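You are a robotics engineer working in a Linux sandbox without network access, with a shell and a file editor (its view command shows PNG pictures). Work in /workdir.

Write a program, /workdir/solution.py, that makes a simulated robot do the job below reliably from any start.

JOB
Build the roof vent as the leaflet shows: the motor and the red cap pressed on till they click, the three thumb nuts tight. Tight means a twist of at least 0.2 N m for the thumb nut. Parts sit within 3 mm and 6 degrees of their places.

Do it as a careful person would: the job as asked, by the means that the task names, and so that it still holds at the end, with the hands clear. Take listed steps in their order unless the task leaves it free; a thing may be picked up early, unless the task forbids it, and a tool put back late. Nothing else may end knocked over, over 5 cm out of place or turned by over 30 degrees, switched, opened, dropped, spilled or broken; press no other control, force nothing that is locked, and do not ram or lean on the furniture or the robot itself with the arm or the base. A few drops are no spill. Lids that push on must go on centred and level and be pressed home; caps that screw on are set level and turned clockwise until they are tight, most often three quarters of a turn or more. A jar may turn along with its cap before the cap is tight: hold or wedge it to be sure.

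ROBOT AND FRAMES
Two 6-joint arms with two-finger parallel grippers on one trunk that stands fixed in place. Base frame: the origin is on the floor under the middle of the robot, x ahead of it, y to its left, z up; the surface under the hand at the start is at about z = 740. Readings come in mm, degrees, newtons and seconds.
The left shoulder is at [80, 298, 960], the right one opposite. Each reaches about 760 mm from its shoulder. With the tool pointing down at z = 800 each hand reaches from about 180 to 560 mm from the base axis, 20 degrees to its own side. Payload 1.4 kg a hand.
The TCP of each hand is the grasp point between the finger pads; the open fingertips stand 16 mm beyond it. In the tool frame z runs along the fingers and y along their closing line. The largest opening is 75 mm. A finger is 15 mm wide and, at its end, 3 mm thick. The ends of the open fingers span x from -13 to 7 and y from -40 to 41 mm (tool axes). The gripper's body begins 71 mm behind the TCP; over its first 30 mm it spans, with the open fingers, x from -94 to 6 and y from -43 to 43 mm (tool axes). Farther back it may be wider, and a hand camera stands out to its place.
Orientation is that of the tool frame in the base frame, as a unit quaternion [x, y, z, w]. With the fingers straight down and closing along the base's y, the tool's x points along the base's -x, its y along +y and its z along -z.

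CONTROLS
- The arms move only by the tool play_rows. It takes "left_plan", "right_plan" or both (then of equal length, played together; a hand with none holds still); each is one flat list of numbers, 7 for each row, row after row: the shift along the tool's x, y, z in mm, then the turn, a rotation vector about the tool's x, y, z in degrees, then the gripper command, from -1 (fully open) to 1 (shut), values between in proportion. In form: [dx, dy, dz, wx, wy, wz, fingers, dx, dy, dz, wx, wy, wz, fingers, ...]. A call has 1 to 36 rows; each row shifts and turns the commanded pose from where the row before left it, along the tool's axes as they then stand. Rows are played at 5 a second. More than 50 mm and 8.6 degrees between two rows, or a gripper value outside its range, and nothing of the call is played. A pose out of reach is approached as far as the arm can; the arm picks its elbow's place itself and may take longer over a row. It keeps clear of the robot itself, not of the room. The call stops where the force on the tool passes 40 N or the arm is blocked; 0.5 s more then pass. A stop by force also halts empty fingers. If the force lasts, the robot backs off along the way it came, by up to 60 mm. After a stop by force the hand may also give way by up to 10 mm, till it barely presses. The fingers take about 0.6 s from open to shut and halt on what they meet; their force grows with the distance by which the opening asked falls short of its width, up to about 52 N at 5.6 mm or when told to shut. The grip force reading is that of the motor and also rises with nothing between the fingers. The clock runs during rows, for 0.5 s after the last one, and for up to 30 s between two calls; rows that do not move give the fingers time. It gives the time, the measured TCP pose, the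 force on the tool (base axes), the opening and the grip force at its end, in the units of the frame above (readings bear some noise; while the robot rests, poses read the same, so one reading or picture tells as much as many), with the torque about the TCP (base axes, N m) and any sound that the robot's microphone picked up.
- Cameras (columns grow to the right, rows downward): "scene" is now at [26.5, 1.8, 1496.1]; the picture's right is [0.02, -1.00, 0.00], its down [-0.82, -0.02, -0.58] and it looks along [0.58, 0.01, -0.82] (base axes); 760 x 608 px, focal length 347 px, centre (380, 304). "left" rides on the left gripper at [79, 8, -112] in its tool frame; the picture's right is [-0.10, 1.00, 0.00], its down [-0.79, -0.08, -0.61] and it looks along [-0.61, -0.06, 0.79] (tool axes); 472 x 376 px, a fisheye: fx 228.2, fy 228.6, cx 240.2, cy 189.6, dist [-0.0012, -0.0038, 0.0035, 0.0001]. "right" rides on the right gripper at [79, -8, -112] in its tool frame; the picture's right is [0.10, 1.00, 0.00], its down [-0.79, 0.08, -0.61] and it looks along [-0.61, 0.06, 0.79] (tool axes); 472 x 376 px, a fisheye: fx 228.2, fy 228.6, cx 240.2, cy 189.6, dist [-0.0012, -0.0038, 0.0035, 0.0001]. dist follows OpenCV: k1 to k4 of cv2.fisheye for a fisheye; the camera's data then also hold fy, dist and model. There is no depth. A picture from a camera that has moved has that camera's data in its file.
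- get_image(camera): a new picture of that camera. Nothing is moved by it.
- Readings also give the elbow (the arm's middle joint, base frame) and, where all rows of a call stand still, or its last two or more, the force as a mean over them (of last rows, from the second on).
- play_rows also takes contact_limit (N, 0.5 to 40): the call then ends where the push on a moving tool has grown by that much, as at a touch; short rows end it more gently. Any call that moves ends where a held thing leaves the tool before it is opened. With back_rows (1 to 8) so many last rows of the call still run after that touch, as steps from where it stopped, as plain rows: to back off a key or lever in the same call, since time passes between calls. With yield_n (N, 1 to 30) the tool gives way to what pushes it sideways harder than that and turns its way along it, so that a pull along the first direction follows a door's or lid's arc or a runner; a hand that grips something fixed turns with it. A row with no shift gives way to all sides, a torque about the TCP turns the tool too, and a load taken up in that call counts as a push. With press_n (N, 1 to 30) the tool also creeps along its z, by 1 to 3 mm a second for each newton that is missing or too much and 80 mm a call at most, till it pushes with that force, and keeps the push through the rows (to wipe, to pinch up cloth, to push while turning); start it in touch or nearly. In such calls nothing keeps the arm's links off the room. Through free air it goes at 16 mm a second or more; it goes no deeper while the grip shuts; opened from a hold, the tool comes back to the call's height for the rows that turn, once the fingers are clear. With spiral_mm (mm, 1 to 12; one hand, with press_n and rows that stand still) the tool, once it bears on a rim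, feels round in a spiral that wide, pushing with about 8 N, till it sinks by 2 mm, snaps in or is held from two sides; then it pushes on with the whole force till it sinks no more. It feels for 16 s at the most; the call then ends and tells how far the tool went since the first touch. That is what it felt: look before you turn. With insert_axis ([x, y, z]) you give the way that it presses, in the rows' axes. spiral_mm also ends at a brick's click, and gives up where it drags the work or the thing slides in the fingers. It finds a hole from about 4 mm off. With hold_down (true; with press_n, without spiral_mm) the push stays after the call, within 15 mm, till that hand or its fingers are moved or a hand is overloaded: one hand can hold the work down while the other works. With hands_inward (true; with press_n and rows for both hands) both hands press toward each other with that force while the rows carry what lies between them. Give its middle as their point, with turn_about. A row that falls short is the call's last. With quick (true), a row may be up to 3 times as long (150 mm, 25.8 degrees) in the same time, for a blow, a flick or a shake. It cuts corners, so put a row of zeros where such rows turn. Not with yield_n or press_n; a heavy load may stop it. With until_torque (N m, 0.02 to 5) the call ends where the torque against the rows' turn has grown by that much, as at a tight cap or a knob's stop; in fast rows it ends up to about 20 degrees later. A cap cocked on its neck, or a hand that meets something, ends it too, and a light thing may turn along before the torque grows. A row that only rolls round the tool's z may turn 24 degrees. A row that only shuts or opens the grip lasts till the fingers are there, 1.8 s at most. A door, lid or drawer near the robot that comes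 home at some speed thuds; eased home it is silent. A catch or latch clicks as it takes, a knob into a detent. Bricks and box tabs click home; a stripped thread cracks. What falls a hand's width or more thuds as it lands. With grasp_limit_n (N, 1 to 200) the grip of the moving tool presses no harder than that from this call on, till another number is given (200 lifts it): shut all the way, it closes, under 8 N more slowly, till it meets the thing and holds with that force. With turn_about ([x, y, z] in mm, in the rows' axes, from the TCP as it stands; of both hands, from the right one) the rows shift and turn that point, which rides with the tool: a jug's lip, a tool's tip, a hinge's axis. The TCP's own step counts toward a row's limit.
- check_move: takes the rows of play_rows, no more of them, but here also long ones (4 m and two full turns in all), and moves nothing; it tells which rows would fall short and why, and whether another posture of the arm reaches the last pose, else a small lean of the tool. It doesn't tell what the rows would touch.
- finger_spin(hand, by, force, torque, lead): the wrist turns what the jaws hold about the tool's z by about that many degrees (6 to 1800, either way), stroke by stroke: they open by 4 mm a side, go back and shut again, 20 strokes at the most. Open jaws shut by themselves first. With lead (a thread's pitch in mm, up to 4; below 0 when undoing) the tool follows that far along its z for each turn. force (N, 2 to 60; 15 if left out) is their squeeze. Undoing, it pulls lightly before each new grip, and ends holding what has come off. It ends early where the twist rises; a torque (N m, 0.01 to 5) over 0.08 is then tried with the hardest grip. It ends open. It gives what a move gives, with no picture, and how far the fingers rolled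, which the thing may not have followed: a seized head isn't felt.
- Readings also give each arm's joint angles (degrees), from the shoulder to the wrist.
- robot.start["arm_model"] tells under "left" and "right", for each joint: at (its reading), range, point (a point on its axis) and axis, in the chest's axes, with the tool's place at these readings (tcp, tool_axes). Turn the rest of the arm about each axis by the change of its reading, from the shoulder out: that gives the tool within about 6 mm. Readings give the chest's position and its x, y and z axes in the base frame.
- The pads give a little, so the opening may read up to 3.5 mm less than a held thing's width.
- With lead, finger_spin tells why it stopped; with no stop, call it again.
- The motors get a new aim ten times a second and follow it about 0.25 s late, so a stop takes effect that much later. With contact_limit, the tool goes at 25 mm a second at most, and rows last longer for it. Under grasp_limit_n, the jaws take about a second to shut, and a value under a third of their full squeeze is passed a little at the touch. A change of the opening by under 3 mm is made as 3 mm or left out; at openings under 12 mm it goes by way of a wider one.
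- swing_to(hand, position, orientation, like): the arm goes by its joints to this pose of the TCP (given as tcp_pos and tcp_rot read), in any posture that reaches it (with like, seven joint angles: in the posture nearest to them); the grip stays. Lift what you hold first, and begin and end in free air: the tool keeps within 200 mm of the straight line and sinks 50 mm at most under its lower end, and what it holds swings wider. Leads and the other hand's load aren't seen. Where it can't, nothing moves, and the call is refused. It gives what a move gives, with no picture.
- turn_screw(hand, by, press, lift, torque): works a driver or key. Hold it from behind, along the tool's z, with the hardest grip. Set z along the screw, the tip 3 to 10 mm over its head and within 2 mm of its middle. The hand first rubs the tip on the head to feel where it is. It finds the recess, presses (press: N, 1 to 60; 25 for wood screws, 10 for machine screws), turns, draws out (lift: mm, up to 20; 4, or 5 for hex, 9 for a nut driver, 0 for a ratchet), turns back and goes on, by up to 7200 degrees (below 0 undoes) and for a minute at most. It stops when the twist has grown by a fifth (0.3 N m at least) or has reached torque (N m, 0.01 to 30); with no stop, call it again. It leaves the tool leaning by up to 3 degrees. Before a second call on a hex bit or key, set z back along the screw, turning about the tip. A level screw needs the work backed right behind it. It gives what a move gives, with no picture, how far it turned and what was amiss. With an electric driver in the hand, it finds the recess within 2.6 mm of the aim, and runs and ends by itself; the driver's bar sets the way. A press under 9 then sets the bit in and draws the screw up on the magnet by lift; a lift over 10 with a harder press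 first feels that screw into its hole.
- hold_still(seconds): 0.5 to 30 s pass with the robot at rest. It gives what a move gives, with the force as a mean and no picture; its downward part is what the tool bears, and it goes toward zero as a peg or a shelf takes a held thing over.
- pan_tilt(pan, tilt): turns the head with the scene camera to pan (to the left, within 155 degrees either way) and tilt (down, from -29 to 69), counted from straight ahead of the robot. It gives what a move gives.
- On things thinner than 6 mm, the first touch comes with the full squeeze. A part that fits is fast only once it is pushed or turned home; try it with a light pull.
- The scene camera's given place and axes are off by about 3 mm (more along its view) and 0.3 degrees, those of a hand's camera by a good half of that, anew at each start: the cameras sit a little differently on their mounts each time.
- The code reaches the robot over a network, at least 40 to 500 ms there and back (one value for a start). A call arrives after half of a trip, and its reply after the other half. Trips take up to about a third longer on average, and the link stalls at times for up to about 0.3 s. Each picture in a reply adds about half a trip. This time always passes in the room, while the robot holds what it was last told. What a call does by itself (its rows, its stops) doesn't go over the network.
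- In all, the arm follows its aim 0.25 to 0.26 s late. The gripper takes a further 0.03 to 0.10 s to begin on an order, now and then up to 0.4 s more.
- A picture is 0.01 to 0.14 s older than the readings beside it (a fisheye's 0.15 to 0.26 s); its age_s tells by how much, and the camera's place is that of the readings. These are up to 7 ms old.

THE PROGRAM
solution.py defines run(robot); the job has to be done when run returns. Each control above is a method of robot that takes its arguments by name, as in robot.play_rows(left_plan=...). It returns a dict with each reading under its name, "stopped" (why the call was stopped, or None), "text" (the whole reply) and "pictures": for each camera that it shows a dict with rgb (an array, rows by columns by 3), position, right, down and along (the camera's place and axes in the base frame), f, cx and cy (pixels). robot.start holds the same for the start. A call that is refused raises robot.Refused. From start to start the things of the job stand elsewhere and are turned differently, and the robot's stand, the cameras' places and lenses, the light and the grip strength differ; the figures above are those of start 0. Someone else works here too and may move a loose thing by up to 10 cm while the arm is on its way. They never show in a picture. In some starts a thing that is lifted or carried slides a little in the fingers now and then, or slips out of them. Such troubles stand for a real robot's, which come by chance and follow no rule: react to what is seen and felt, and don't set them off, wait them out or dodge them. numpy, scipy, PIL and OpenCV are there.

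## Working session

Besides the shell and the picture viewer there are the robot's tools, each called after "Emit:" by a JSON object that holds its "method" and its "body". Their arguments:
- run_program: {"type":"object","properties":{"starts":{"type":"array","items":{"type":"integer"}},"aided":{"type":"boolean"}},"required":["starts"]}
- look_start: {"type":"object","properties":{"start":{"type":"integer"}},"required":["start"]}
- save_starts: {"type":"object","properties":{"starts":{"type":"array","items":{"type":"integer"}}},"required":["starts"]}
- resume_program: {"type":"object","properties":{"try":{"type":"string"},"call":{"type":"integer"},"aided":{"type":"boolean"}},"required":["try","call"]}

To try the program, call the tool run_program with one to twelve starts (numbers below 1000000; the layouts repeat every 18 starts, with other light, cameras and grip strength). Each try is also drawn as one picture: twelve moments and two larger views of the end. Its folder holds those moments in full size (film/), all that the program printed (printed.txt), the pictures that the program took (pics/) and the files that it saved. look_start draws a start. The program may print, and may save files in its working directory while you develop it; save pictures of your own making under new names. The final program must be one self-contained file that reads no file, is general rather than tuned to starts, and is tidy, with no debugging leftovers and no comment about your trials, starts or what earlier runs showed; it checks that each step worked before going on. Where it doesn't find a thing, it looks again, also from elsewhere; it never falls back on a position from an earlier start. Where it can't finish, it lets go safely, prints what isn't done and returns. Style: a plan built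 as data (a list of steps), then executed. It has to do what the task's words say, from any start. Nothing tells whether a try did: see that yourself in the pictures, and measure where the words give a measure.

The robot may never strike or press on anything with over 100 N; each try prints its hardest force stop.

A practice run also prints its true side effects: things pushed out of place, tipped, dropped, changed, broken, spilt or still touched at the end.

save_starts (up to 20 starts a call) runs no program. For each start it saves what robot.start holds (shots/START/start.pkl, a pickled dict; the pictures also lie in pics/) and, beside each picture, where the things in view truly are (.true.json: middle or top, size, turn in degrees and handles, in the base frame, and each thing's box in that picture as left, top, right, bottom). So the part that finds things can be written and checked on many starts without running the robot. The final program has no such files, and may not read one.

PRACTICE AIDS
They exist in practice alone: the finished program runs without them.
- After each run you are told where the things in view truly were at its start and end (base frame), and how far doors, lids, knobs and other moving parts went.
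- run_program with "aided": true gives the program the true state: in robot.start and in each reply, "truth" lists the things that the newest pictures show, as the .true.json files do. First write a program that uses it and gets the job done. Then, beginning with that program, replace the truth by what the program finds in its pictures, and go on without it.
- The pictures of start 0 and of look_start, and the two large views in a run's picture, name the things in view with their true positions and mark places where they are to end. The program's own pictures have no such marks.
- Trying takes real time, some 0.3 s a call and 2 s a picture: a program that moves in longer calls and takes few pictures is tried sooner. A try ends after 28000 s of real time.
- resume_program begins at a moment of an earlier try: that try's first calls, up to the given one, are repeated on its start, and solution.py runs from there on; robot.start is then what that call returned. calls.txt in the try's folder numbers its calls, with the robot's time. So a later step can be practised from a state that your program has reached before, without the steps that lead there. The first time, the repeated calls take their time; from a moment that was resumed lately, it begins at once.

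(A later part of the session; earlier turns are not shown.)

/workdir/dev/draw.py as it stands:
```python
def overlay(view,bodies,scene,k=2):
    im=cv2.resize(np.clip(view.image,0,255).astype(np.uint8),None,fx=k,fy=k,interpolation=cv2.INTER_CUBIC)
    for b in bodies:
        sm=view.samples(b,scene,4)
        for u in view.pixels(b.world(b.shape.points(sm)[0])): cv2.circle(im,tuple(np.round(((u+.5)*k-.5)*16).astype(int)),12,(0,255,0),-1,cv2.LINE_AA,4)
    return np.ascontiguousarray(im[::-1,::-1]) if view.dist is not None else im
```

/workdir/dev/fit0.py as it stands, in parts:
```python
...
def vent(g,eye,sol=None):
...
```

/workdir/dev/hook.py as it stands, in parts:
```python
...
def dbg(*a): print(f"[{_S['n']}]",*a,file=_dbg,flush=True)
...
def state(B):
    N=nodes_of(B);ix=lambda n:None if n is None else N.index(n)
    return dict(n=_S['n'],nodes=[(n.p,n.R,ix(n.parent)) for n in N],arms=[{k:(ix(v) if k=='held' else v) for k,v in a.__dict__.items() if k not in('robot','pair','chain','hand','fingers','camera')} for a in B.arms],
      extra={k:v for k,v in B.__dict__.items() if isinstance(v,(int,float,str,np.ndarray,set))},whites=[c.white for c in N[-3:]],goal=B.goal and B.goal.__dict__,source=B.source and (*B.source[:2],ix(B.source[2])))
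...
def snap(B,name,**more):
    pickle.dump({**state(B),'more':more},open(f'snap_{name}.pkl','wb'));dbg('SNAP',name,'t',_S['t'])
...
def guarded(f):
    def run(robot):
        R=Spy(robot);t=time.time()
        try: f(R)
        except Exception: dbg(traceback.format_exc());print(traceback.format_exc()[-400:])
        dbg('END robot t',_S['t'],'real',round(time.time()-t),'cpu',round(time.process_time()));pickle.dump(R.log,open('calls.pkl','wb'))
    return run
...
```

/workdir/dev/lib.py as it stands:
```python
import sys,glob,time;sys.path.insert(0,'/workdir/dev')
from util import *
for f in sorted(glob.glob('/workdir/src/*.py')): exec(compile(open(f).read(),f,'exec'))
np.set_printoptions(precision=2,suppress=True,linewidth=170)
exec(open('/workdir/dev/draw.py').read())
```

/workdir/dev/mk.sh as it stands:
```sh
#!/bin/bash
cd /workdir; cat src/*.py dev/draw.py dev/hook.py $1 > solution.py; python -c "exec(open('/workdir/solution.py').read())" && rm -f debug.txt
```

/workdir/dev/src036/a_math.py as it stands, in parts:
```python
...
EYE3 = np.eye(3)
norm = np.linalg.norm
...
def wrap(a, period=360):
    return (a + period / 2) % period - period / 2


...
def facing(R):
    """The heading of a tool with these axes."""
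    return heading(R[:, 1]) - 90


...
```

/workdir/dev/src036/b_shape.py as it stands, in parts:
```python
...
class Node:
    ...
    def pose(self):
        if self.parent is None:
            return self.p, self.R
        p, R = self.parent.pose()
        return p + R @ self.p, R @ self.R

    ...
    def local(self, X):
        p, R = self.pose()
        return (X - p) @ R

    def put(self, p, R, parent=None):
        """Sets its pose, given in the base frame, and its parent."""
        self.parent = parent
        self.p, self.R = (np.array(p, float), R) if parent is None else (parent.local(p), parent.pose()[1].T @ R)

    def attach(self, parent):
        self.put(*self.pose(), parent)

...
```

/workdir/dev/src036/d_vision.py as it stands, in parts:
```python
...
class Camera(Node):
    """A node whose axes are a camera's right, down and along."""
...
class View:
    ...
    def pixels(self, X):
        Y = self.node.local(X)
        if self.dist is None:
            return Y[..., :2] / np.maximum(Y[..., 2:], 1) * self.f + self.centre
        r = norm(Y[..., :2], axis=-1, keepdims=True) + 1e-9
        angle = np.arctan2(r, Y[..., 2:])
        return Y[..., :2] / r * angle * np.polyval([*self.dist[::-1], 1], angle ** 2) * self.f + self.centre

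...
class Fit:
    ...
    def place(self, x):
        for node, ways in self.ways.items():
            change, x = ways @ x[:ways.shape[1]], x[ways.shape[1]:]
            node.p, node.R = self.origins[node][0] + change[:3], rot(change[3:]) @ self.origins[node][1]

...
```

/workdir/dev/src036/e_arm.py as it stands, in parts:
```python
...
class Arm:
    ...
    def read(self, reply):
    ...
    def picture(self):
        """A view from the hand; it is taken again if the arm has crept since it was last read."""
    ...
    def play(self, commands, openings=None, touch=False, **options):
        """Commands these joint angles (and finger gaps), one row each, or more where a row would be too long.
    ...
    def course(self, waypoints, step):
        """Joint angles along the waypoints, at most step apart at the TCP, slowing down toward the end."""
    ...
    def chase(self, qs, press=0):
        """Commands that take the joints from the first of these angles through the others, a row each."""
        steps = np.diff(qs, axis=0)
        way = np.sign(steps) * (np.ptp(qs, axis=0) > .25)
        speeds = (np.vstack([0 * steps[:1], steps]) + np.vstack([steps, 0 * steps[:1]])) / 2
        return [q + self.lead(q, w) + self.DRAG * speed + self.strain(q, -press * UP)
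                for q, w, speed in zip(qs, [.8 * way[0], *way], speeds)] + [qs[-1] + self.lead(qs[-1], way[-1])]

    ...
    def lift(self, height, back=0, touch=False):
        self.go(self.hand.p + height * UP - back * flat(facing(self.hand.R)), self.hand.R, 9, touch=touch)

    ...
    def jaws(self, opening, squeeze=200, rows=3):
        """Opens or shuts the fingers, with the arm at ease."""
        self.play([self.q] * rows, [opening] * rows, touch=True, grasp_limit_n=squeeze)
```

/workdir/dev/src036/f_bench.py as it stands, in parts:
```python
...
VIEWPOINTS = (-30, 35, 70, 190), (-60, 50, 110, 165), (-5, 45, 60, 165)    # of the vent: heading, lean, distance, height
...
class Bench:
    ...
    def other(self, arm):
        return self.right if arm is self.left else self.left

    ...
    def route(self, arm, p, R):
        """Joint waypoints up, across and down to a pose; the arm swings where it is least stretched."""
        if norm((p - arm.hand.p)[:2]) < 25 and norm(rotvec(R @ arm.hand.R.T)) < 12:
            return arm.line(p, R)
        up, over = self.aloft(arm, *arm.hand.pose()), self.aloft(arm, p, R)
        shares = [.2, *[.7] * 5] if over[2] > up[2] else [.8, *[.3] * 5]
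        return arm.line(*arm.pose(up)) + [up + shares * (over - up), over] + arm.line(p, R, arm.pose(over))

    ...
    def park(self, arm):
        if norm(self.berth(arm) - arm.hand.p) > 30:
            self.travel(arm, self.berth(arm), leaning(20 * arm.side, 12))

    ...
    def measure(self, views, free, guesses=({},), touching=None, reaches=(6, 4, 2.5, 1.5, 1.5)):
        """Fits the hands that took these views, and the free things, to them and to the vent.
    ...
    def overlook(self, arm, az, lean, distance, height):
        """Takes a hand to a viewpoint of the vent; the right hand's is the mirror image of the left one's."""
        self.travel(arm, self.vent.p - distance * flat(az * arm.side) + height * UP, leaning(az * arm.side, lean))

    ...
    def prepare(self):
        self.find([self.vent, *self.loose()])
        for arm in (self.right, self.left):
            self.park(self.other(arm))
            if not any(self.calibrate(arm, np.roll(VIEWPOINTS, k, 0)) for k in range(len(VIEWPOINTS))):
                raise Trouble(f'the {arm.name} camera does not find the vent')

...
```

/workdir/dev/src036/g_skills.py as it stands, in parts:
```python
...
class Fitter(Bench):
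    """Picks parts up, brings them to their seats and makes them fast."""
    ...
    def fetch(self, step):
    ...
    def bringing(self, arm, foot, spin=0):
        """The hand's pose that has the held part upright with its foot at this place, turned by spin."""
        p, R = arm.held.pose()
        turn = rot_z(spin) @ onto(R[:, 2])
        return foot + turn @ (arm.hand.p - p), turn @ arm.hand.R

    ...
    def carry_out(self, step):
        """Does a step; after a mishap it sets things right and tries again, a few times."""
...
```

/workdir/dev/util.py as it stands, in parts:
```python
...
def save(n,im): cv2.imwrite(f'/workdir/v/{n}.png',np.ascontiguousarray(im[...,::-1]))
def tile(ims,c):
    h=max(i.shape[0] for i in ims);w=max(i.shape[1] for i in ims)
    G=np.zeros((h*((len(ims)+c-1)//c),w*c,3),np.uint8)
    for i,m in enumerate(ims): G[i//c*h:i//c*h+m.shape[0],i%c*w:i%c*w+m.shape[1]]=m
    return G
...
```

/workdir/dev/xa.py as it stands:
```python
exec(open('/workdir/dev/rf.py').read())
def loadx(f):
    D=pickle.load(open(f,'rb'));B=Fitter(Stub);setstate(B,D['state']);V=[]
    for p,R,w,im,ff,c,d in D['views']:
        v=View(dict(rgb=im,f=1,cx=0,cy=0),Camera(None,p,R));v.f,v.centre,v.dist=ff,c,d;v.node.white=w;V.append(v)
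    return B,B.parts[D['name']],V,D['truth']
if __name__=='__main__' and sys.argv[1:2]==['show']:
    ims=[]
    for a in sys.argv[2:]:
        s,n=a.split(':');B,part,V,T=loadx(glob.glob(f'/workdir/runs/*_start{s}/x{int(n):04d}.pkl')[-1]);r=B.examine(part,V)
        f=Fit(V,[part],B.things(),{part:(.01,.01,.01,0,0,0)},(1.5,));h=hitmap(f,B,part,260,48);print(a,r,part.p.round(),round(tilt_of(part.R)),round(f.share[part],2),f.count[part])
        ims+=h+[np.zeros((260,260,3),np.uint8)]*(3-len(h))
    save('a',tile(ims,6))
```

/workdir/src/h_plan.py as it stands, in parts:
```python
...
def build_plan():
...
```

Emit:
{"method": "run_program", "body": {"starts": [210,211,212,213,214,215,216,217,218,219,220,221], "aided": true}}

```text
start 210: the program ran to its end; ended at 202 s after 93 calls; force stops 0; side effects: none; picture: runs/037_start210/film.png
truly, at the start (base frame, mm): fan wheel middle [552.0, 223.0, 752.0], turned -102.0 degrees; fly screen middle [785.0, 353.0, 764.0], turned -78.0 degrees; vent dome middle [549.0, -275.0, 768.0], turned -60.0 degrees; spacer sleeve middle [425.0, 289.0, 777.0], turned -79.0 degrees; spacer sleeve middle [435.0, 240.0, 777.0], turned -79.0 degrees; spacer sleeve middle [445.0, 190.0, 777.0], turned -79.0 degrees; fan motor middle [411.0, 339.0, 786.0], turned -79.0 degrees; shaft cap middle [356.0, 328.0, 761.0], turned -79.0 degrees; thumb nut middle [370.0, 278.0, 759.0], turned -79.0 degrees; thumb nut middle [380.0, 229.0, 759.0], turned -79.0 degrees; thumb nut middle [390.0, 180.0, 759.0], turned -79.0 degrees; parts board middle [402.0, 259.0, 752.0], turned -79.0 degrees
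truly, at the end (base frame, mm): fan wheel middle [547.0, 16.0, 831.0], turned -130.0 degrees; fly screen middle [785.0, 353.0, 764.0], turned -78.0 degrees; vent dome middle [549.0, -275.0, 768.0], turned -60.0 degrees; spacer sleeve middle [425.0, 289.0, 777.0], turned -79.0 degrees; spacer sleeve middle [535.0, 75.0, 821.0], turned -118.0 degrees; spacer sleeve middle [444.0, 191.0, 777.0], turned -79.0 degrees; fan motor middle [579.0, 0.0, 796.0], turned -129.0 degrees; shaft cap middle [356.0, 328.0, 761.0], turned -79.0 degrees; thumb nut middle [370.0, 278.0, 759.0], turned -79.0 degrees; thumb nut middle [380.0, 229.0, 759.0], turned -79.0 degrees; thumb nut middle [389.0, 180.0, 759.0], turned -79.0 degrees; parts board middle [402.0, 259.0, 752.0], turned -79.0 degrees

start 211: the program ran to its end; ended at 240 s after 92 calls; force stops 0; side effects: none; picture: runs/037_start211/film.png
truly, at the start (base frame, mm): fan wheel middle [620.0, 295.0, 752.0], turned -83.0 degrees; fly screen middle [707.0, 477.0, 764.0], turned -94.0 degrees; vent dome middle [538.0, -199.0, 768.0], turned -68.0 degrees; spacer sleeve middle [436.0, 270.0, 777.0], turned -125.0 degrees; spacer sleeve middle [407.0, 229.0, 777.0], turned -125.0 degrees; spacer sleeve middle [378.0, 188.0, 777.0], turned -125.0 degrees; fan motor middle [462.0, 315.0, 786.0], turned -125.0 degrees; shaft cap middle [416.0, 347.0, 761.0], turned -125.0 degrees; thumb nut middle [390.0, 302.0, 759.0], turned -125.0 degrees; thumb nut middle [361.0, 261.0, 759.0], turned -125.0 degrees; thumb nut middle [332.0, 220.0, 759.0], turned -125.0 degrees; parts board middle [398.0, 265.0, 752.0], turned -125.0 degrees
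truly, at the end (base frame, mm): fan wheel middle [592.0, 149.0, 818.0], turned -132.0 degrees; fly screen middle [707.0, 477.0, 764.0], turned -94.0 degrees; vent dome middle [538.0, -199.0, 768.0], turned -68.0 degrees; spacer sleeve middle [435.0, 270.0, 777.0], turned -125.0 degrees; spacer sleeve middle [407.0, 229.0, 777.0], turned -125.0 degrees; spacer sleeve middle [378.0, 188.0, 777.0], turned -125.0 degrees; fan motor middle [579.0, 100.0, 796.0], turned 177.0 degrees; shaft cap middle [590.0, 57.0, 759.0], turned 48.0 degrees; thumb nut middle [389.0, 302.0, 759.0], turned -125.0 degrees; thumb nut middle [361.0, 261.0, 759.0], turned -125.0 degrees; thumb nut middle [332.0, 220.0, 759.0], turned -125.0 degrees; parts board middle [398.0, 265.0, 752.0], turned -125.0 degrees

start 212: the program ran to its end; ended at 250 s after 108 calls; force stops 0; side effects: none; picture: runs/037_start212/film.png
truly, at the start (base frame, mm): fan wheel middle [650.0, 228.0, 752.0], turned -102.0 degrees; fly screen middle [686.0, 380.0, 764.0], turned -96.0 degrees; vent dome middle [566.0, -233.0, 768.0], turned -54.0 degrees; spacer sleeve middle [535.0, 301.0, 777.0], turned -98.0 degrees; spacer sleeve middle [529.0, 252.0, 777.0], turned -98.0 degrees; spacer sleeve middle [522.0, 202.0, 777.0], turned -98.0 degrees; fan motor middle [538.0, 353.0, 786.0], turned -98.0 degrees; shaft cap middle [482.0, 361.0, 761.0], turned -98.0 degrees; thumb nut middle [480.0, 309.0, 759.0], turned -98.0 degrees; thumb nut middle [473.0, 259.0, 759.0], turned -98.0 degrees; thumb nut middle [466.0, 210.0, 759.0], turned -98.0 degrees; parts board middle [504.0, 280.0, 752.0], turned -98.0 degrees
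truly, at the end (base frame, mm): fan wheel middle [579.0, 1.0, 814.0], turned -109.0 degrees; fly screen middle [633.0, 9.0, 833.0], turned 177.0 degrees; vent dome middle [566.0, -233.0, 768.0], turned -54.0 degrees; spacer sleeve middle [535.0, 301.0, 777.0], turned -97.0 degrees; spacer sleeve middle [528.0, 252.0, 777.0], turned -97.0 degrees; spacer sleeve middle [522.0, 202.0, 777.0], turned -97.0 degrees; fan motor middle [579.0, 0.0, 796.0], turned -134.0 degrees; shaft cap middle [592.0, 88.0, 805.0], turned 133.0 degrees; thumb nut middle [479.0, 309.0, 759.0], turned -97.0 degrees; thumb nut middle [473.0, 259.0, 759.0], turned -97.0 degrees; thumb nut middle [466.0, 210.0, 759.0], turned -97.0 degrees; leaflet middle [856.0, 1.0, 873.0], turned -94.0 degrees; parts board middle [504.0, 280.0, 752.0], turned -97.0 degrees
 try: f(R)
         ~^^^
  File "solution.py", line 2018, in run
    part.put(np.r_[B.vent.p[:2],TABLE+(125 if part.kind.tumbles else 160)]-part.kind.middle,EYE3)
                                                                           ^^^^^^^^^^^^^^^^
  File "solution.py", line 415, in middle
    return self.shape.solids[0][3]
           ~~~~~~~~~~~~~~~~~^^^
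IndexError: list index out of range

start 213: the program ran to its end; ended at 280 s after 107 calls; force stops 0; side effects: none; picture: runs/037_start213/film.png
truly, at the start (base frame, mm): fan wheel middle [640.0, 209.0, 752.0], turned -101.0 degrees; fly screen middle [662.0, 379.0, 764.0], turned -82.0 degrees; vent dome middle [507.0, -246.0, 768.0], turned -105.0 degrees; spacer sleeve middle [480.0, 305.0, 777.0], turned -75.0 degrees; spacer sleeve middle [493.0, 256.0, 777.0], turned -75.0 degrees; spacer sleeve middle [507.0, 208.0, 777.0], turned -75.0 degrees; fan motor middle [463.0, 354.0, 786.0], turned -75.0 degrees; shaft cap middle [409.0, 339.0, 761.0], turned -75.0 degrees; thumb nut middle [426.0, 290.0, 759.0], turned -75.0 degrees; thumb nut middle [439.0, 242.0, 759.0], turned -75.0 degrees; thumb nut middle [453.0, 193.0, 759.0], turned -75.0 degrees; parts board middle [460.0, 273.0, 752.0], turned -75.0 degrees
truly, at the end (base frame, mm): fan wheel middle [640.0, 209.0, 752.0], turned -101.0 degrees; fly screen middle [579.0, 0.0, 820.0], turned -117.0 degrees; vent dome middle [579.0, 0.0, 853.0], turned -90.0 degrees; spacer sleeve middle [480.0, 305.0, 777.0], turned -75.0 degrees; spacer sleeve middle [562.0, 141.0, 752.0], turned -26.0 degrees; fan motor middle [462.0, 354.0, 786.0], turned -75.0 degrees; shaft cap middle [408.0, 339.0, 761.0], turned -75.0 degrees; thumb nut middle [426.0, 290.0, 759.0], turned -75.0 degrees; thumb nut middle [439.0, 242.0, 759.0], turned -75.0 degrees; thumb nut middle [452.0, 193.0, 759.0], turned -75.0 degrees; parts board middle [460.0, 273.0, 752.0], turned -75.0 degrees

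start 214: the program ran to its end; ended at 144 s after 55 calls; force stops 0; side effects: none; picture: runs/037_start214/film.png
truly, at the start (base frame, mm): fan wheel middle [678.0, 180.0, 752.0], turned -101.0 degrees; fly screen middle [740.0, 376.0, 764.0], turned -98.0 degrees; vent dome middle [516.0, -308.0, 768.0], turned -84.0 degrees; spacer sleeve middle [493.0, 218.0, 777.0], turned -121.0 degrees; spacer sleeve middle [467.0, 175.0, 777.0], turned -121.0 degrees; spacer sleeve middle [441.0, 132.0, 777.0], turned -121.0 degrees; fan motor middle [516.0, 264.0, 786.0], turned -121.0 degrees; shaft cap middle [468.0, 293.0, 761.0], turned -121.0 degrees; thumb nut middle [444.0, 246.0, 759.0], turned -121.0 degrees; thumb nut middle [419.0, 203.0, 759.0], turned -121.0 degrees; thumb nut middle [393.0, 160.0, 759.0], turned -121.0 degrees; parts board middle [456.0, 210.0, 752.0], turned -121.0 degrees
truly, at the end (base frame, mm): fan wheel middle [678.0, 180.0, 752.0], turned -101.0 degrees; fly screen middle [629.0, 78.0, 824.0], turned -148.0 degrees; vent dome middle [516.0, -308.0, 768.0], turned -84.0 degrees; spacer sleeve middle [492.0, 218.0, 777.0], turned -121.0 degrees; spacer sleeve middle [467.0, 175.0, 777.0], turned -121.0 degrees; spacer sleeve middle [441.0, 132.0, 777.0], turned -121.0 degrees; fan motor middle [568.0, 21.0, 802.0], turned -136.0 degrees; shaft cap middle [468.0, 293.0, 761.0], turned -121.0 degrees; thumb nut middle [444.0, 246.0, 759.0], turned -121.0 degrees; thumb nut middle [419.0, 203.0, 759.0], turned -121.0 degrees; thumb nut middle [393.0, 160.0, 759.0], turned -121.0 degrees; leaflet middle [874.0, -43.0, 873.0], turned -89.0 degrees; parts board middle [456.0, 210.0, 752.0], turned -121.0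 degrees
 try: f(R)
         ~^^^
  File "solution.py", line 2018, in run
    part.put(np.r_[B.vent.p[:2],TABLE+(125 if part.kind.tumbles else 160)]-part.kind.middle,EYE3)
                                                                           ^^^^^^^^^^^^^^^^
  File "solution.py", line 415, in middle
    return self.shape.solids[0][3]
           ~~~~~~~~~~~~~~~~~^^^
IndexError: list index out of range

start 215: the program ran to its end; ended at 432 s after 193 calls; force stops 0; side effects: vent nut0 on the floor; picture: runs/037_start215/film.png
truly, at the start (base frame, mm): fan wheel middle [673.0, 218.0, 752.0], turned -120.0 degrees; fly screen middle [705.0, 378.0, 764.0], turned -103.0 degrees; vent dome middle [526.0, -302.0, 768.0], turned -88.0 degrees; spacer sleeve middle [493.0, 305.0, 777.0], turned -76.0 degrees; spacer sleeve middle [505.0, 256.0, 777.0], turned -76.0 degrees; spacer sleeve middle [517.0, 208.0, 777.0], turned -76.0 degrees; fan motor middle [477.0, 354.0, 786.0], turned -76.0 degrees; shaft cap middle [423.0, 341.0, 761.0], turned -76.0 degrees; thumb nut middle [439.0, 291.0, 759.0], turned -76.0 degrees; thumb nut middle [451.0, 243.0, 759.0], turned -76.0 degrees; thumb nut middle [463.0, 194.0, 759.0], turned -76.0 degrees; parts board middle [472.0, 274.0, 752.0], turned -76.0 degrees
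truly, at the end (base frame, mm): fan wheel middle [673.0, 220.0, 752.0], turned -116.0 degrees; fly screen middle [705.0, 378.0, 764.0], turned -103.0 degrees; vent dome middle [579.0, 0.0, 854.0], turned -90.0 degrees; spacer sleeve middle [540.0, -66.0, 821.0], turned -125.0 degrees; fan motor middle [476.0, 355.0, 786.0], turned -77.0 degrees; shaft cap middle [421.0, 342.0, 761.0], turned -77.0 degrees; thumb nut middle [452.0, 213.0, 759.0], turned 4.0 degrees; thumb nut middle [571.0, 307.0, 748.0], turned 41.0 degrees; parts board middle [470.0, 274.0, 752.0], turned -77.0 degrees

start 216: the program ran to its end; ended at 199 s after 94 calls; force stops 0; side effects: none; picture: runs/037_start216/film.png
truly, at the start (base frame, mm): fan wheel middle [627.0, 190.0, 752.0], turned -73.0 degrees; fly screen middle [667.0, 397.0, 764.0], turned -61.0 degrees; vent dome middle [559.0, -236.0, 768.0], turned -93.0 degrees; spacer sleeve middle [479.0, 293.0, 777.0], turned -80.0 degrees; spacer sleeve middle [488.0, 244.0, 777.0], turned -80.0 degrees; spacer sleeve middle [496.0, 195.0, 777.0], turned -80.0 degrees; fan motor middle [467.0, 344.0, 786.0], turned -80.0 degrees; shaft cap middle [411.0, 334.0, 761.0], turned -80.0 degrees; thumb nut middle [424.0, 284.0, 759.0], turned -80.0 degrees; thumb nut middle [432.0, 235.0, 759.0], turned -80.0 degrees; thumb nut middle [441.0, 185.0, 759.0], turned -80.0 degrees; parts board middle [456.0, 264.0, 752.0], turned -80.0 degrees
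truly, at the end (base frame, mm): fan wheel middle [565.0, 26.0, 797.0], turned -31.0 degrees; fly screen middle [667.0, 397.0, 764.0], turned -61.0 degrees; vent dome middle [559.0, -236.0, 768.0], turned -93.0 degrees; spacer sleeve middle [479.0, 293.0, 777.0], turned -80.0 degrees; spacer sleeve middle [484.0, 168.0, 758.0], turned 128.0 degrees; spacer sleeve middle [496.0, 195.0, 777.0], turned -79.0 degrees; fan motor middle [579.0, 0.0, 796.0], turned -129.0 degrees; shaft cap middle [411.0, 334.0, 761.0], turned -80.0 degrees; thumb nut middle [424.0, 284.0, 759.0], turned -80.0 degrees; thumb nut middle [432.0, 235.0, 759.0], turned -80.0 degrees; thumb nut middle [440.0, 185.0, 759.0], turned -80.0 degrees; parts board middle [455.0, 264.0, 752.0], turned -80.0 degrees

start 217: the program ran to its end; ended at 224 s after 97 calls; force stops 0; side effects: none; picture: runs/037_start217/film.png
truly, at the start (base frame, mm): fan wheel middle [665.0, 218.0, 752.0], turned -97.0 degrees; fly screen middle [686.0, 395.0, 764.0], turned -65.0 degrees; vent dome middle [583.0, -308.0, 768.0], turned -98.0 degrees; spacer sleeve middle [525.0, 264.0, 777.0], turned -93.0 degrees; spacer sleeve middle [523.0, 214.0, 777.0], turned -93.0 degrees; spacer sleeve middle [520.0, 164.0, 777.0], turned -93.0 degrees; fan motor middle [524.0, 316.0, 786.0], turned -93.0 degrees; shaft cap middle [468.0, 319.0, 761.0], turned -93.0 degrees; thumb nut middle [469.0, 267.0, 759.0], turned -93.0 degrees; thumb nut middle [467.0, 217.0, 759.0], turned -93.0 degrees; thumb nut middle [464.0, 167.0, 759.0], turned -93.0 degrees; parts board middle [496.0, 240.0, 752.0], turned -93.0 degrees
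truly, at the end (base frame, mm): fan wheel middle [603.0, 35.0, 823.0], turned -101.0 degrees; fly screen middle [686.0, 395.0, 764.0], turned -65.0 degrees; vent dome middle [583.0, -308.0, 768.0], turned -98.0 degrees; spacer sleeve middle [525.0, 264.0, 777.0], turned -93.0 degrees; spacer sleeve middle [523.0, 214.0, 777.0], turned -93.0 degrees; spacer sleeve middle [520.0, 164.0, 777.0], turned -93.0 degrees; fan motor middle [579.0, 0.0, 796.0], turned -126.0 degrees; thumb nut middle [469.0, 267.0, 759.0], turned -93.0 degrees; thumb nut middle [467.0, 217.0, 759.0], turned -93.0 degrees; thumb nut middle [464.0, 167.0, 759.0], turned -93.0 degrees; parts board middle [496.0, 240.0, 752.0], turned -93.0 degrees

start 218: the program ran to its end; ended at 254 s after 111 calls; force stops 0; side effects: none; picture: runs/037_start218/film.png
truly, at the start (base frame, mm): fan wheel middle [639.0, 223.0, 752.0], turned -90.0 degrees; fly screen middle [631.0, 372.0, 764.0], turned -77.0 degrees; vent dome middle [504.0, -244.0, 768.0], turned -72.0 degrees; spacer sleeve middle [509.0, 304.0, 777.0], turned -92.0 degrees; spacer sleeve middle [507.0, 254.0, 777.0], turned -92.0 degrees; spacer sleeve middle [506.0, 204.0, 777.0], turned -92.0 degrees; fan motor middle [507.0, 356.0, 786.0], turned -92.0 degrees; shaft cap middle [451.0, 358.0, 761.0], turned -92.0 degrees; thumb nut middle [453.0, 306.0, 759.0], turned -92.0 degrees; thumb nut middle [452.0, 256.0, 759.0], turned -92.0 degrees; thumb nut middle [450.0, 206.0, 759.0], turned -92.0 degrees; parts board middle [480.0, 280.0, 752.0], turned -92.0 degrees
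truly, at the end (base frame, mm): fan wheel middle [580.0, 0.0, 814.0], turned -145.0 degrees; fly screen middle [559.0, 2.0, 829.0], turned -106.0 degrees; vent dome middle [504.0, -244.0, 768.0], turned -72.0 degrees; spacer sleeve middle [509.0, 304.0, 777.0], turned -92.0 degrees; spacer sleeve middle [507.0, 254.0, 777.0], turned -92.0 degrees; spacer sleeve middle [506.0, 204.0, 777.0], turned -92.0 degrees; fan motor middle [579.0, 0.0, 796.0], turned -129.0 degrees; shaft cap middle [578.0, 44.0, 812.0], turned -154.0 degrees; thumb nut middle [453.0, 306.0, 759.0], turned -92.0 degrees; thumb nut middle [452.0, 256.0, 759.0], turned -92.0 degrees; thumb nut middle [450.0, 206.0, 759.0], turned -92.0 degrees; leaflet middle [831.0, -33.0, 873.0], turned -90.0 degrees; parts board middle [480.0, 280.0, 752.0], turned -92.0 degrees
 try: f(R)
         ~^^^
  File "solution.py", line 2018, in run
    part.put(np.r_[B.vent.p[:2],TABLE+(125 if part.kind.tumbles else 160)]-part.kind.middle,EYE3)
                                                                           ^^^^^^^^^^^^^^^^
  File "solution.py", line 415, in middle
    return self.shape.solids[0][3]
           ~~~~~~~~~~~~~~~~~^^^
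IndexError: list index out of range

start 219: the program ran to its end; ended at 318 s after 119 calls; force stops 0; side effects: none; picture: runs/037_start219/film.png
truly, at the start (base frame, mm): fan wheel middle [667.0, 208.0, 752.0], turned -80.0 degrees; fly screen middle [611.0, 362.0, 764.0], turned -78.0 degrees; vent dome middle [561.0, -284.0, 768.0], turned -88.0 degrees; spacer sleeve middle [494.0, 260.0, 777.0], turned -89.0 degrees; spacer sleeve middle [495.0, 210.0, 777.0], turned -89.0 degrees; spacer sleeve middle [495.0, 160.0, 777.0], turned -89.0 degrees; fan motor middle [489.0, 312.0, 786.0], turned -89.0 degrees; shaft cap middle [434.0, 311.0, 761.0], turned -89.0 degrees; thumb nut middle [438.0, 259.0, 759.0], turned -89.0 degrees; thumb nut middle [439.0, 209.0, 759.0], turned -89.0 degrees; thumb nut middle [439.0, 159.0, 759.0], turned -89.0 degrees; parts board middle [466.0, 235.0, 752.0], turned -89.0 degrees
truly, at the end (base frame, mm): fan wheel middle [668.0, 209.0, 752.0], turned -78.0 degrees; fly screen middle [580.0, 0.0, 820.0], turned -100.0 degrees; vent dome middle [575.0, -13.0, 866.0], turned -83.0 degrees; spacer sleeve middle [494.0, 260.0, 777.0], turned -90.0 degrees; spacer sleeve middle [514.0, 237.0, 758.0], turned -16.0 degrees; spacer sleeve middle [620.0, 137.0, 746.0], turned -93.0 degrees; fan motor middle [489.0, 312.0, 786.0], turned -90.0 degrees; shaft cap middle [433.0, 311.0, 761.0], turned -90.0 degrees; thumb nut middle [438.0, 260.0, 759.0], turned -90.0 degrees; thumb nut middle [438.0, 210.0, 759.0], turned -90.0 degrees; thumb nut middle [439.0, 160.0, 759.0], turned -90.0 degrees; parts board middle [466.0, 235.0, 752.0], turned -90.0 degrees

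start 220: the program ran to its end; ended at 137 s after 55 calls; force stops 0; side effects: none; picture: runs/037_start220/film.png
truly, at the start (base frame, mm): fan wheel middle [561.0, 177.0, 752.0], turned -113.0 degrees; fly screen middle [577.0, 393.0, 764.0], turned -60.0 degrees; vent dome middle [548.0, -307.0, 768.0], turned -63.0 degrees; spacer sleeve middle [441.0, 290.0, 777.0], turned -91.0 degrees; spacer sleeve middle [440.0, 240.0, 777.0], turned -91.0 degrees; spacer sleeve middle [439.0, 190.0, 777.0], turned -91.0 degrees; fan motor middle [438.0, 343.0, 786.0], turned -91.0 degrees; shaft cap middle [382.0, 344.0, 761.0], turned -91.0 degrees; thumb nut middle [385.0, 292.0, 759.0], turned -91.0 degrees; thumb nut middle [384.0, 242.0, 759.0], turned -91.0 degrees; thumb nut middle [383.0, 192.0, 759.0], turned -91.0 degrees; parts board middle [413.0, 266.0, 752.0], turned -91.0 degrees
truly, at the end (base frame, mm): fan wheel middle [561.0, 177.0, 752.0], turned -113.0 degrees; fly screen middle [545.0, 66.0, 825.0], turned -107.0 degrees; vent dome middle [548.0, -307.0, 768.0], turned -63.0 degrees; spacer sleeve middle [441.0, 291.0, 777.0], turned -91.0 degrees; spacer sleeve middle [440.0, 241.0, 777.0], turned -91.0 degrees; spacer sleeve middle [439.0, 191.0, 777.0], turned -91.0 degrees; fan motor middle [555.0, 32.0, 812.0], turned -129.0 degrees; thumb nut middle [385.0, 291.0, 759.0], turned -91.0 degrees; thumb nut middle [384.0, 241.0, 759.0], turned -91.0 degrees; thumb nut middle [383.0, 191.0, 759.0], turned -91.0 degrees; leaflet middle [850.0, -38.0, 873.0], turned -86.0 degrees; parts board middle [412.0, 266.0, 752.0], turned -91.0 degrees
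 try: f(R)
         ~^^^
  File "solution.py", line 2018, in run
    part.put(np.r_[B.vent.p[:2],TABLE+(125 if part.kind.tumbles else 160)]-part.kind.middle,EYE3)
                                                                           ^^^^^^^^^^^^^^^^
  File "solution.py", line 415, in middle
    return self.shape.solids[0][3]
           ~~~~~~~~~~~~~~~~~^^^
IndexError: list index out of range

start 221: the program ran to its end; ended at 441 s after 192 calls; force stops 0; side effects: none; picture: runs/037_start221/film.png
truly, at the start (base frame, mm): fan wheel middle [701.0, 193.0, 752.0], turned -115.0 degrees; fly screen middle [713.0, 383.0, 764.0], turned -51.0 degrees; vent dome middle [513.0, -255.0, 768.0], turned -111.0 degrees; spacer sleeve middle [438.0, 264.0, 777.0], turned -61.0 degrees; spacer sleeve middle [463.0, 221.0, 777.0], turned -61.0 degrees; spacer sleeve middle [487.0, 177.0, 777.0], turned -61.0 degrees; fan motor middle [409.0, 308.0, 786.0], turned -61.0 degrees; shaft cap middle [361.0, 280.0, 761.0], turned -61.0 degrees; thumb nut middle [389.0, 237.0, 759.0], turned -61.0 degrees; thumb nut middle [414.0, 193.0, 759.0], turned -61.0 degrees; thumb nut middle [438.0, 150.0, 759.0], turned -61.0 degrees; parts board middle [426.0, 229.0, 752.0], turned -61.0 degrees
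truly, at the end (base frame, mm): fan wheel middle [712.0, 199.0, 752.0], turned -131.0 degrees; fly screen middle [713.0, 383.0, 764.0], turned -51.0 degrees; vent dome middle [578.0, -1.0, 854.0], turned -90.0 degrees; spacer sleeve middle [540.0, -66.0, 821.0], turned -117.0 degrees; fan motor middle [409.0, 308.0, 786.0], turned -61.0 degrees; shaft cap middle [360.0, 281.0, 761.0], turned -61.0 degrees; thumb nut middle [534.0, -51.0, 858.0], turned -76.0 degrees; thumb nut middle [498.0, 92.0, 799.0], turned -61.0 degrees; thumb nut middle [668.0, 220.0, 753.0], turned 128.0 degrees; parts board middle [425.0, 229.0, 752.0], turned -61.0 degrees
```

```bash
cd /workdir && export OMP_NUM_THREADS=1 OPENBLAS_NUM_THREADS=1; grep -h -E "DROP" runs/037_*/debug.txt | sed -E 's/array//g; s/ +/ /g' | cut -c1-130; cat dev/rf.py | head -40; ls runs/037_*/y*.pkl | wc -l
```

```text
[71] DROP -wheel from [ 1. -2. 143.] to [(([-31., 14., 91.]), -130.0, 46)] 2
[90] DROP -sleeve 1 from [-40. 67. 135.] to [(([-43., 73., 81.]), -118.0, 0)] 2
[69] DROP -wheel from [ 1. -2. 123.] to [(([ 5., 45., 78.]), -132.0, 7)] 2
[89] DROP -cap from [ 2. -3. 130.] to [(([ 3., -47., 19.]), 48.0, 122)] 2
[92] DROP -cap from [ 1. -2. 141.] to [(([11., 88., 65.]), 133.0, 90)] 2
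[64] DROP -sleeve 0 from [ 68. 7. 143.] to [(([64., 6., 81.]), -108.0, 0)] 2
[83] DROP -sleeve 1 from [-47. 80. 144.] to [(([-25., 135., 12.]), -26.0, 103)] 2
[104] DROP -dome from [ 3. 1. 116.] to [(([ -8., -6., 113.]), -90.0, 0)] 2
[38] DROP -motor from [ 5. -5. 117.] to [(([-23., 24., 62.]), -136.0, 27)] 2
[152] DROP -nut 0 from [ 69. 7. 167.] to [(([-125., 242., 19.]), -77.0, 0)] 2
[171] DROP -nut 1 from [-37. 64. 162.] to [(([-122., 212., 19.]), 4.0, 0)] 2
[190] DROP -nut 2 from [-38. -70. 160.] to [(([-123., 212., 19.]), 4.0, 0)] 2
[72] DROP -wheel from [ 2. 1. 118.] to [(([-18., 22., 57.]), -31.0, 73)] 2
[91] DROP -sleeve 1 from [-48. 78. 144.] to [(([-98., 165., 18.]), 128.0, 90)] 2
[73] DROP -wheel from [ 2. -2. 127.] to [(([25., 32., 83.]), -101.0, 35)] 2
[94] DROP -cap from [ 2. -0. 130.] to [(([-34., 28., 18.]), 140.0, 89)] 2
[95] DROP -cap from [ 3. -2. 141.] to [(([-1., 51., 70.]), -154.0, 44)] 2
[75] DROP -sleeve 0 from [ 77. 2. 146.] to [(([ 33., 141., 6.]), -93.0, 90)] 2
[97] DROP -sleeve 1 from [-84. 180. 142.] to [(([-73., 241., 18.]), -16.0, 90)] 2
[116] DROP -dome from [ 3. 1. 127.] to [(([-12., -9., 126.]), -83.0, 0)] 2
[37] DROP -motor from [ 4. -5. 99.] to [(([-22., 33., 72.]), -129.0, 19)] 2
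[150] DROP -nut 0 from [ 82. -2. 166.] to [(([ 98., 218., 13.]), 128.0, 63)] 2
[169] DROP -nut 1 from [-39. 67. 159.] to [(([-72., 91., 59.]), -61.0, 0)] 2
[189] DROP -nut 2 from [-34. -66. 151.] to [(([-36., -52., 118.]), -76.0, 5)] 2
exec(open('/workdir/dev/lib.py').read())
h=open('/workdir/dev/hook.py').read();exec(h[h.index('def nodes_of'):h.index('def snap')]);_S={'n':0}
class Stub:
    start=pickle.load(open('/workdir/shots/0/start.pkl','rb'))
def reload(run,i,which='before'):
    D=pickle.load(open(f'/workdir/runs/{run}/m{i:03d}.pkl','rb'));B=Fitter(Stub);setstate(B,D[which]);N=nodes_of(B);V=[]
    for k,im,f,c,d in D['views']:
        v=View(dict(rgb=im,f=1,cx=0,cy=0),N[k]);v.f,v.centre,v.dist=f,c,d;V.append(v)
    return B,V,{N[k]:s for k,s in D['free'].items()}
def crop(v,B,X,w=50,k=6,bodies=None):
    im=overlay(v,bodies or B.things(),B.scene(),k);u=(np.array(v.image.shape[1::-1])-1-v.pixels(X)) if v.dist is not None else v.pixels(X);u=(u.clip(0,np.array(v.image.shape[1::-1])-1)*k).astype(int);W=w*k
    return np.pad(im,((W,W),(W,W),(0,0)))[u[1]:u[1]+2*W,u[0]:u[0]+2*W]
import re,functools,os
@functools.cache
def whites(run):
    out=[]
    for i in (1,4):
        B,V,F=reload(run,i,'after');V[0].balance(B.vent.world(ring(88,FLANGE)));out.append(V[0].node.white)
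    return out
def load(run,i,which='after'):
    B,V,F=reload(run,i,which);B.right.camera.white,B.left.camera.white=whites(run);return B,V,F
def cases(pattern='024_start1*'):
    """(run,i,stage,part,clean): clean until the step's first SLID or RECOVER"""
    for run in sorted(glob.glob('/workdir/runs/'+pattern)):
        run=run.split('/')[-1];L=open(f'/workdir/runs/{run}/debug.txt').read().split('\n');part=None;k=0
        for j,l in enumerate(L):
            if ' STEP ' in l: part=l.split('STEP ')[1];clean=True;k=0
            if 'RECOVER' in l or 'SLID' in L[min(j+1,len(L)-1)]: clean=False
            m=re.search(r'\] M(\d+) ',l)
            if m and part:
                nxt=' '.join(L[j+1:j+3]);stage='sight' if 'sight' in L[j+1] or 'SLID' in L[j+1] else 'inspect' if 'INSPECT' in L[j+1] else f'pick{k}';k+=1
                yield run,int(m[1]),stage,part,clean and not (run.endswith('104') and int(m[1])>34)
def hitmap(f,B,m,size=320,w=None):
    ims=[]
    for mt,miss in zip(f.matches,f.misses()):
        v,body,X=mt[:3]
        if body is not m: continue
        uv=v.pixels(body.world(X));c=(uv.min(0)+uv.max(0))/2;h=w or np.ptp(uv,axis=0).max()/2+8;k=size/2/h
        im=cv2.warpAffine(v.image.clip(0,255).astype(np.uint8),np.array([[k,0,size/2-k*c[0]],[0,k,size/2-k*c[1]]]),(size,size),flags=cv2.INTER_CUBIC)
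        for u,t,ms,s in zip(uv,mt[3],miss,mt[5]):
24
```

```bash
cd /workdir && export OMP_NUM_THREADS=1 OPENBLAS_NUM_THREADS=1; cat dev/lib.py; cat > dev/ya.py <<'E'
exec(open('/workdir/dev/xa.py').read().split("if __name__")[0])
def ys(names=None):
    for f in sorted(glob.glob('/workdir/runs/03[7-9]*/y*.pkl')+glob.glob('/workdir/runs/04*/y*.pkl')):
        B,part,V,T=loadx(f)
        if T and (names is None or any(n in part.kind.name for n in names)): yield f[-13:-4],B,part,V,T[0]
if __name__=='__main__' and sys.argv[1:2]==['raw']:
    ims=[]
    for tag,B,part,V,T in ys(sys.argv[2:]):
        for v in V:
            u=v.pixels(np.array(T['centre']));h=100
            ims.append(cv2.warpAffine(v.image.clip(0,255).astype(np.uint8),np.array([[-1.6,0,160+1.6*u[0]],[0,-1.6,160+1.6*u[1]]]),(320,320),flags=cv2.INTER_CUBIC))
        print(tag,T['tilt'],[v.node.p.round() for v in V])
    save('a',tile(ims,4))
E
python3 dev/ya.py raw wheel dome motor
```

```text
import sys,glob,time;sys.path.insert(0,'/workdir/dev')
from util import *
for f in sorted(glob.glob('/workdir/src/*.py')): exec(compile(open(f).read(),f,'exec'))
np.set_printoptions(precision=2,suppress=True,linewidth=170)
exec(open('/workdir/dev/draw.py').read())
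210/y0071 46 [array([498., 112., 952.]), array([446.,  35., 949.])]
211/y0069 7 [array([530., 224., 983.]), array([461.,  67., 985.])]
213/y0104 0 [array([503., 117., 948.]), array([452.,  37., 953.])]
214/y0038 27 [array([455., -34., 912.]), array([ 507., -115.,  912.])]
216/y0072 73 [array([502., 113., 951.]), array([451.,  35., 951.])]
217/y0073 35 [array([496., 111., 950.]), array([448.,  33., 950.])]
219/y0116 0 [array([454., -34., 950.]), array([ 505., -113.,  948.])]
220/y0037 19 [array([444., -33., 913.]), array([ 496., -110.,  914.])]
```

View /workdir/v/a.png

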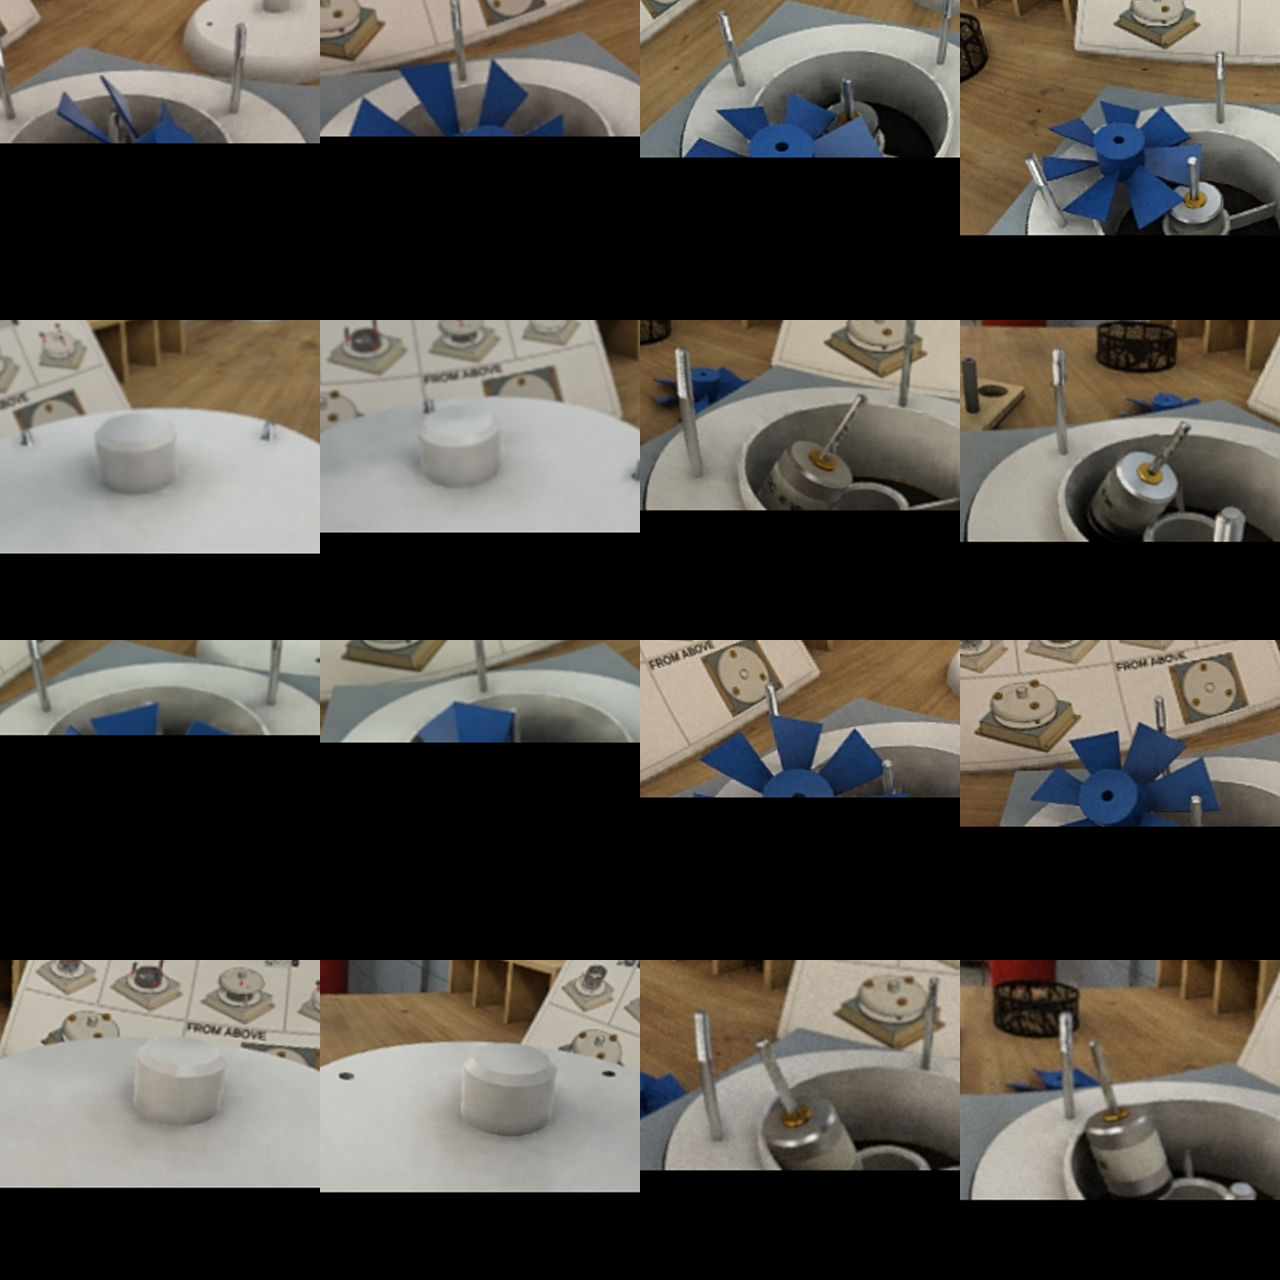

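```bash
cd /workdir && rm runs/037_*/y*.pkl; cat > dev/drop3.py <<'E'
def run(robot):
    B=Fitter(robot);B.prepare();P={s.part:s for s in build_plan()};rng=np.random.default_rng(int(abs(robot.start['left_tcp_pos'][0])*10))
    import re
    v=int(re.findall(r'start(\d+)',os.getcwd())[-1])%12 if re.findall(r'start(\d+)',os.getcwd()) else int(rng.integers(12))
    seq=[['motor','-wheel'],['motor','-wheel'],['motor','-wheel'],['motor','-wheel','-screen'],['motor','-wheel','-dome'],['motor','wheel','-cap','-screen'],['motor','wheel','-cap','-screen'],['screen','sleeve 0','-sleeve 1','-sleeve 2','-dome'],['-motor','-screen'],['-motor','-screen'],['-motor','-wheel'],['sleeve 0','sleeve 1','sleeve 2','dome','-nut 0','-nut 1','-nut 2']][v]
    dbg('VARIANT',v,os.getcwd())
    for name in seq:
        st=_S['step']=P[name.strip('-')];part=B.parts[st.part]
        if name[0]!='-':
            B.carry_out(st);continue
        B.tried=[];dbg('STEP',name)
        try: A=B.fetch(st)
        except Trouble as e:
            dbg('FAIL',e);continue
        p,R=B.bringing(A,B.place(st,max(st.mouth+18,72)),wrap(B.goal.az-facing(A.hand.R)));route=B.route(A,p,R);B.park(B.other(A))
        Q=A.course(route,40);C=A.chase(Q);d=[norm((A.pose(q)[0]-p)[:2]) for q in Q];lim=rng.uniform(-40,90 if not part.kind.tumbles else 20);k=next(i for i,x in enumerate(d) if x<lim or i==len(d)-1)+1;A.held=None
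        C=C+[C[-1]]*3
        A.play(C[:k+2],[0]*k+[part.kind.width+8]*2,touch=True);A.play([A.q]*8,touch=True);A.read(robot.hold_still(seconds=1.5))
        part.attach(None);fell=part.p.copy();A.jaws(75);A.lift(30);part.put([0,900,0],EYE3);snap(B,f"drop{_S['n']}",step=st.part,fell=fell)
        views=[]
        for A,vp in itertools.product(B.arms,VIEWPOINTS[:2]):
            B.overlook(A,*vp);view=A.picture();B.measure([view],{});view.node=Camera(None,*A.camera.pose());view.node.white=A.camera.white;views.append(view)
        part.put(fell,EYE3)
        T=[t for t in _S['truth'] if st.part.split()[0] in t['name']];T.sort(key=lambda t:norm(np.array(t['centre'])[:2]-fell[:2]));T=T[:1]
        dbg('DROP',name,'from',B.vent.local(fell).round(),'to',[(B.vent.local(np.array(t['centre'])).round(),t['yaw'],t['tilt']) for t in T],len(views))
        pickle.dump(dict(state=state(B),name=st.part,truth=T,views=[(v.node.p,v.node.R,v.node.white,v.image.clip(0,255).astype(np.uint8),v.f,v.centre,v.dist) for v in views]),open(f"y{_S['n']:04d}.pkl",'wb'))
        part.put([0,900,0],EYE3)
run=guarded(run)
E
grep -h VARIANT runs/037_start21[01]/debug.txt; bash dev/mk.sh dev/drop3.py
```

```text
[17] VARIANT 0 /workdir/runs/037_start210
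[17] VARIANT 1 /workdir/runs/037_start211
```

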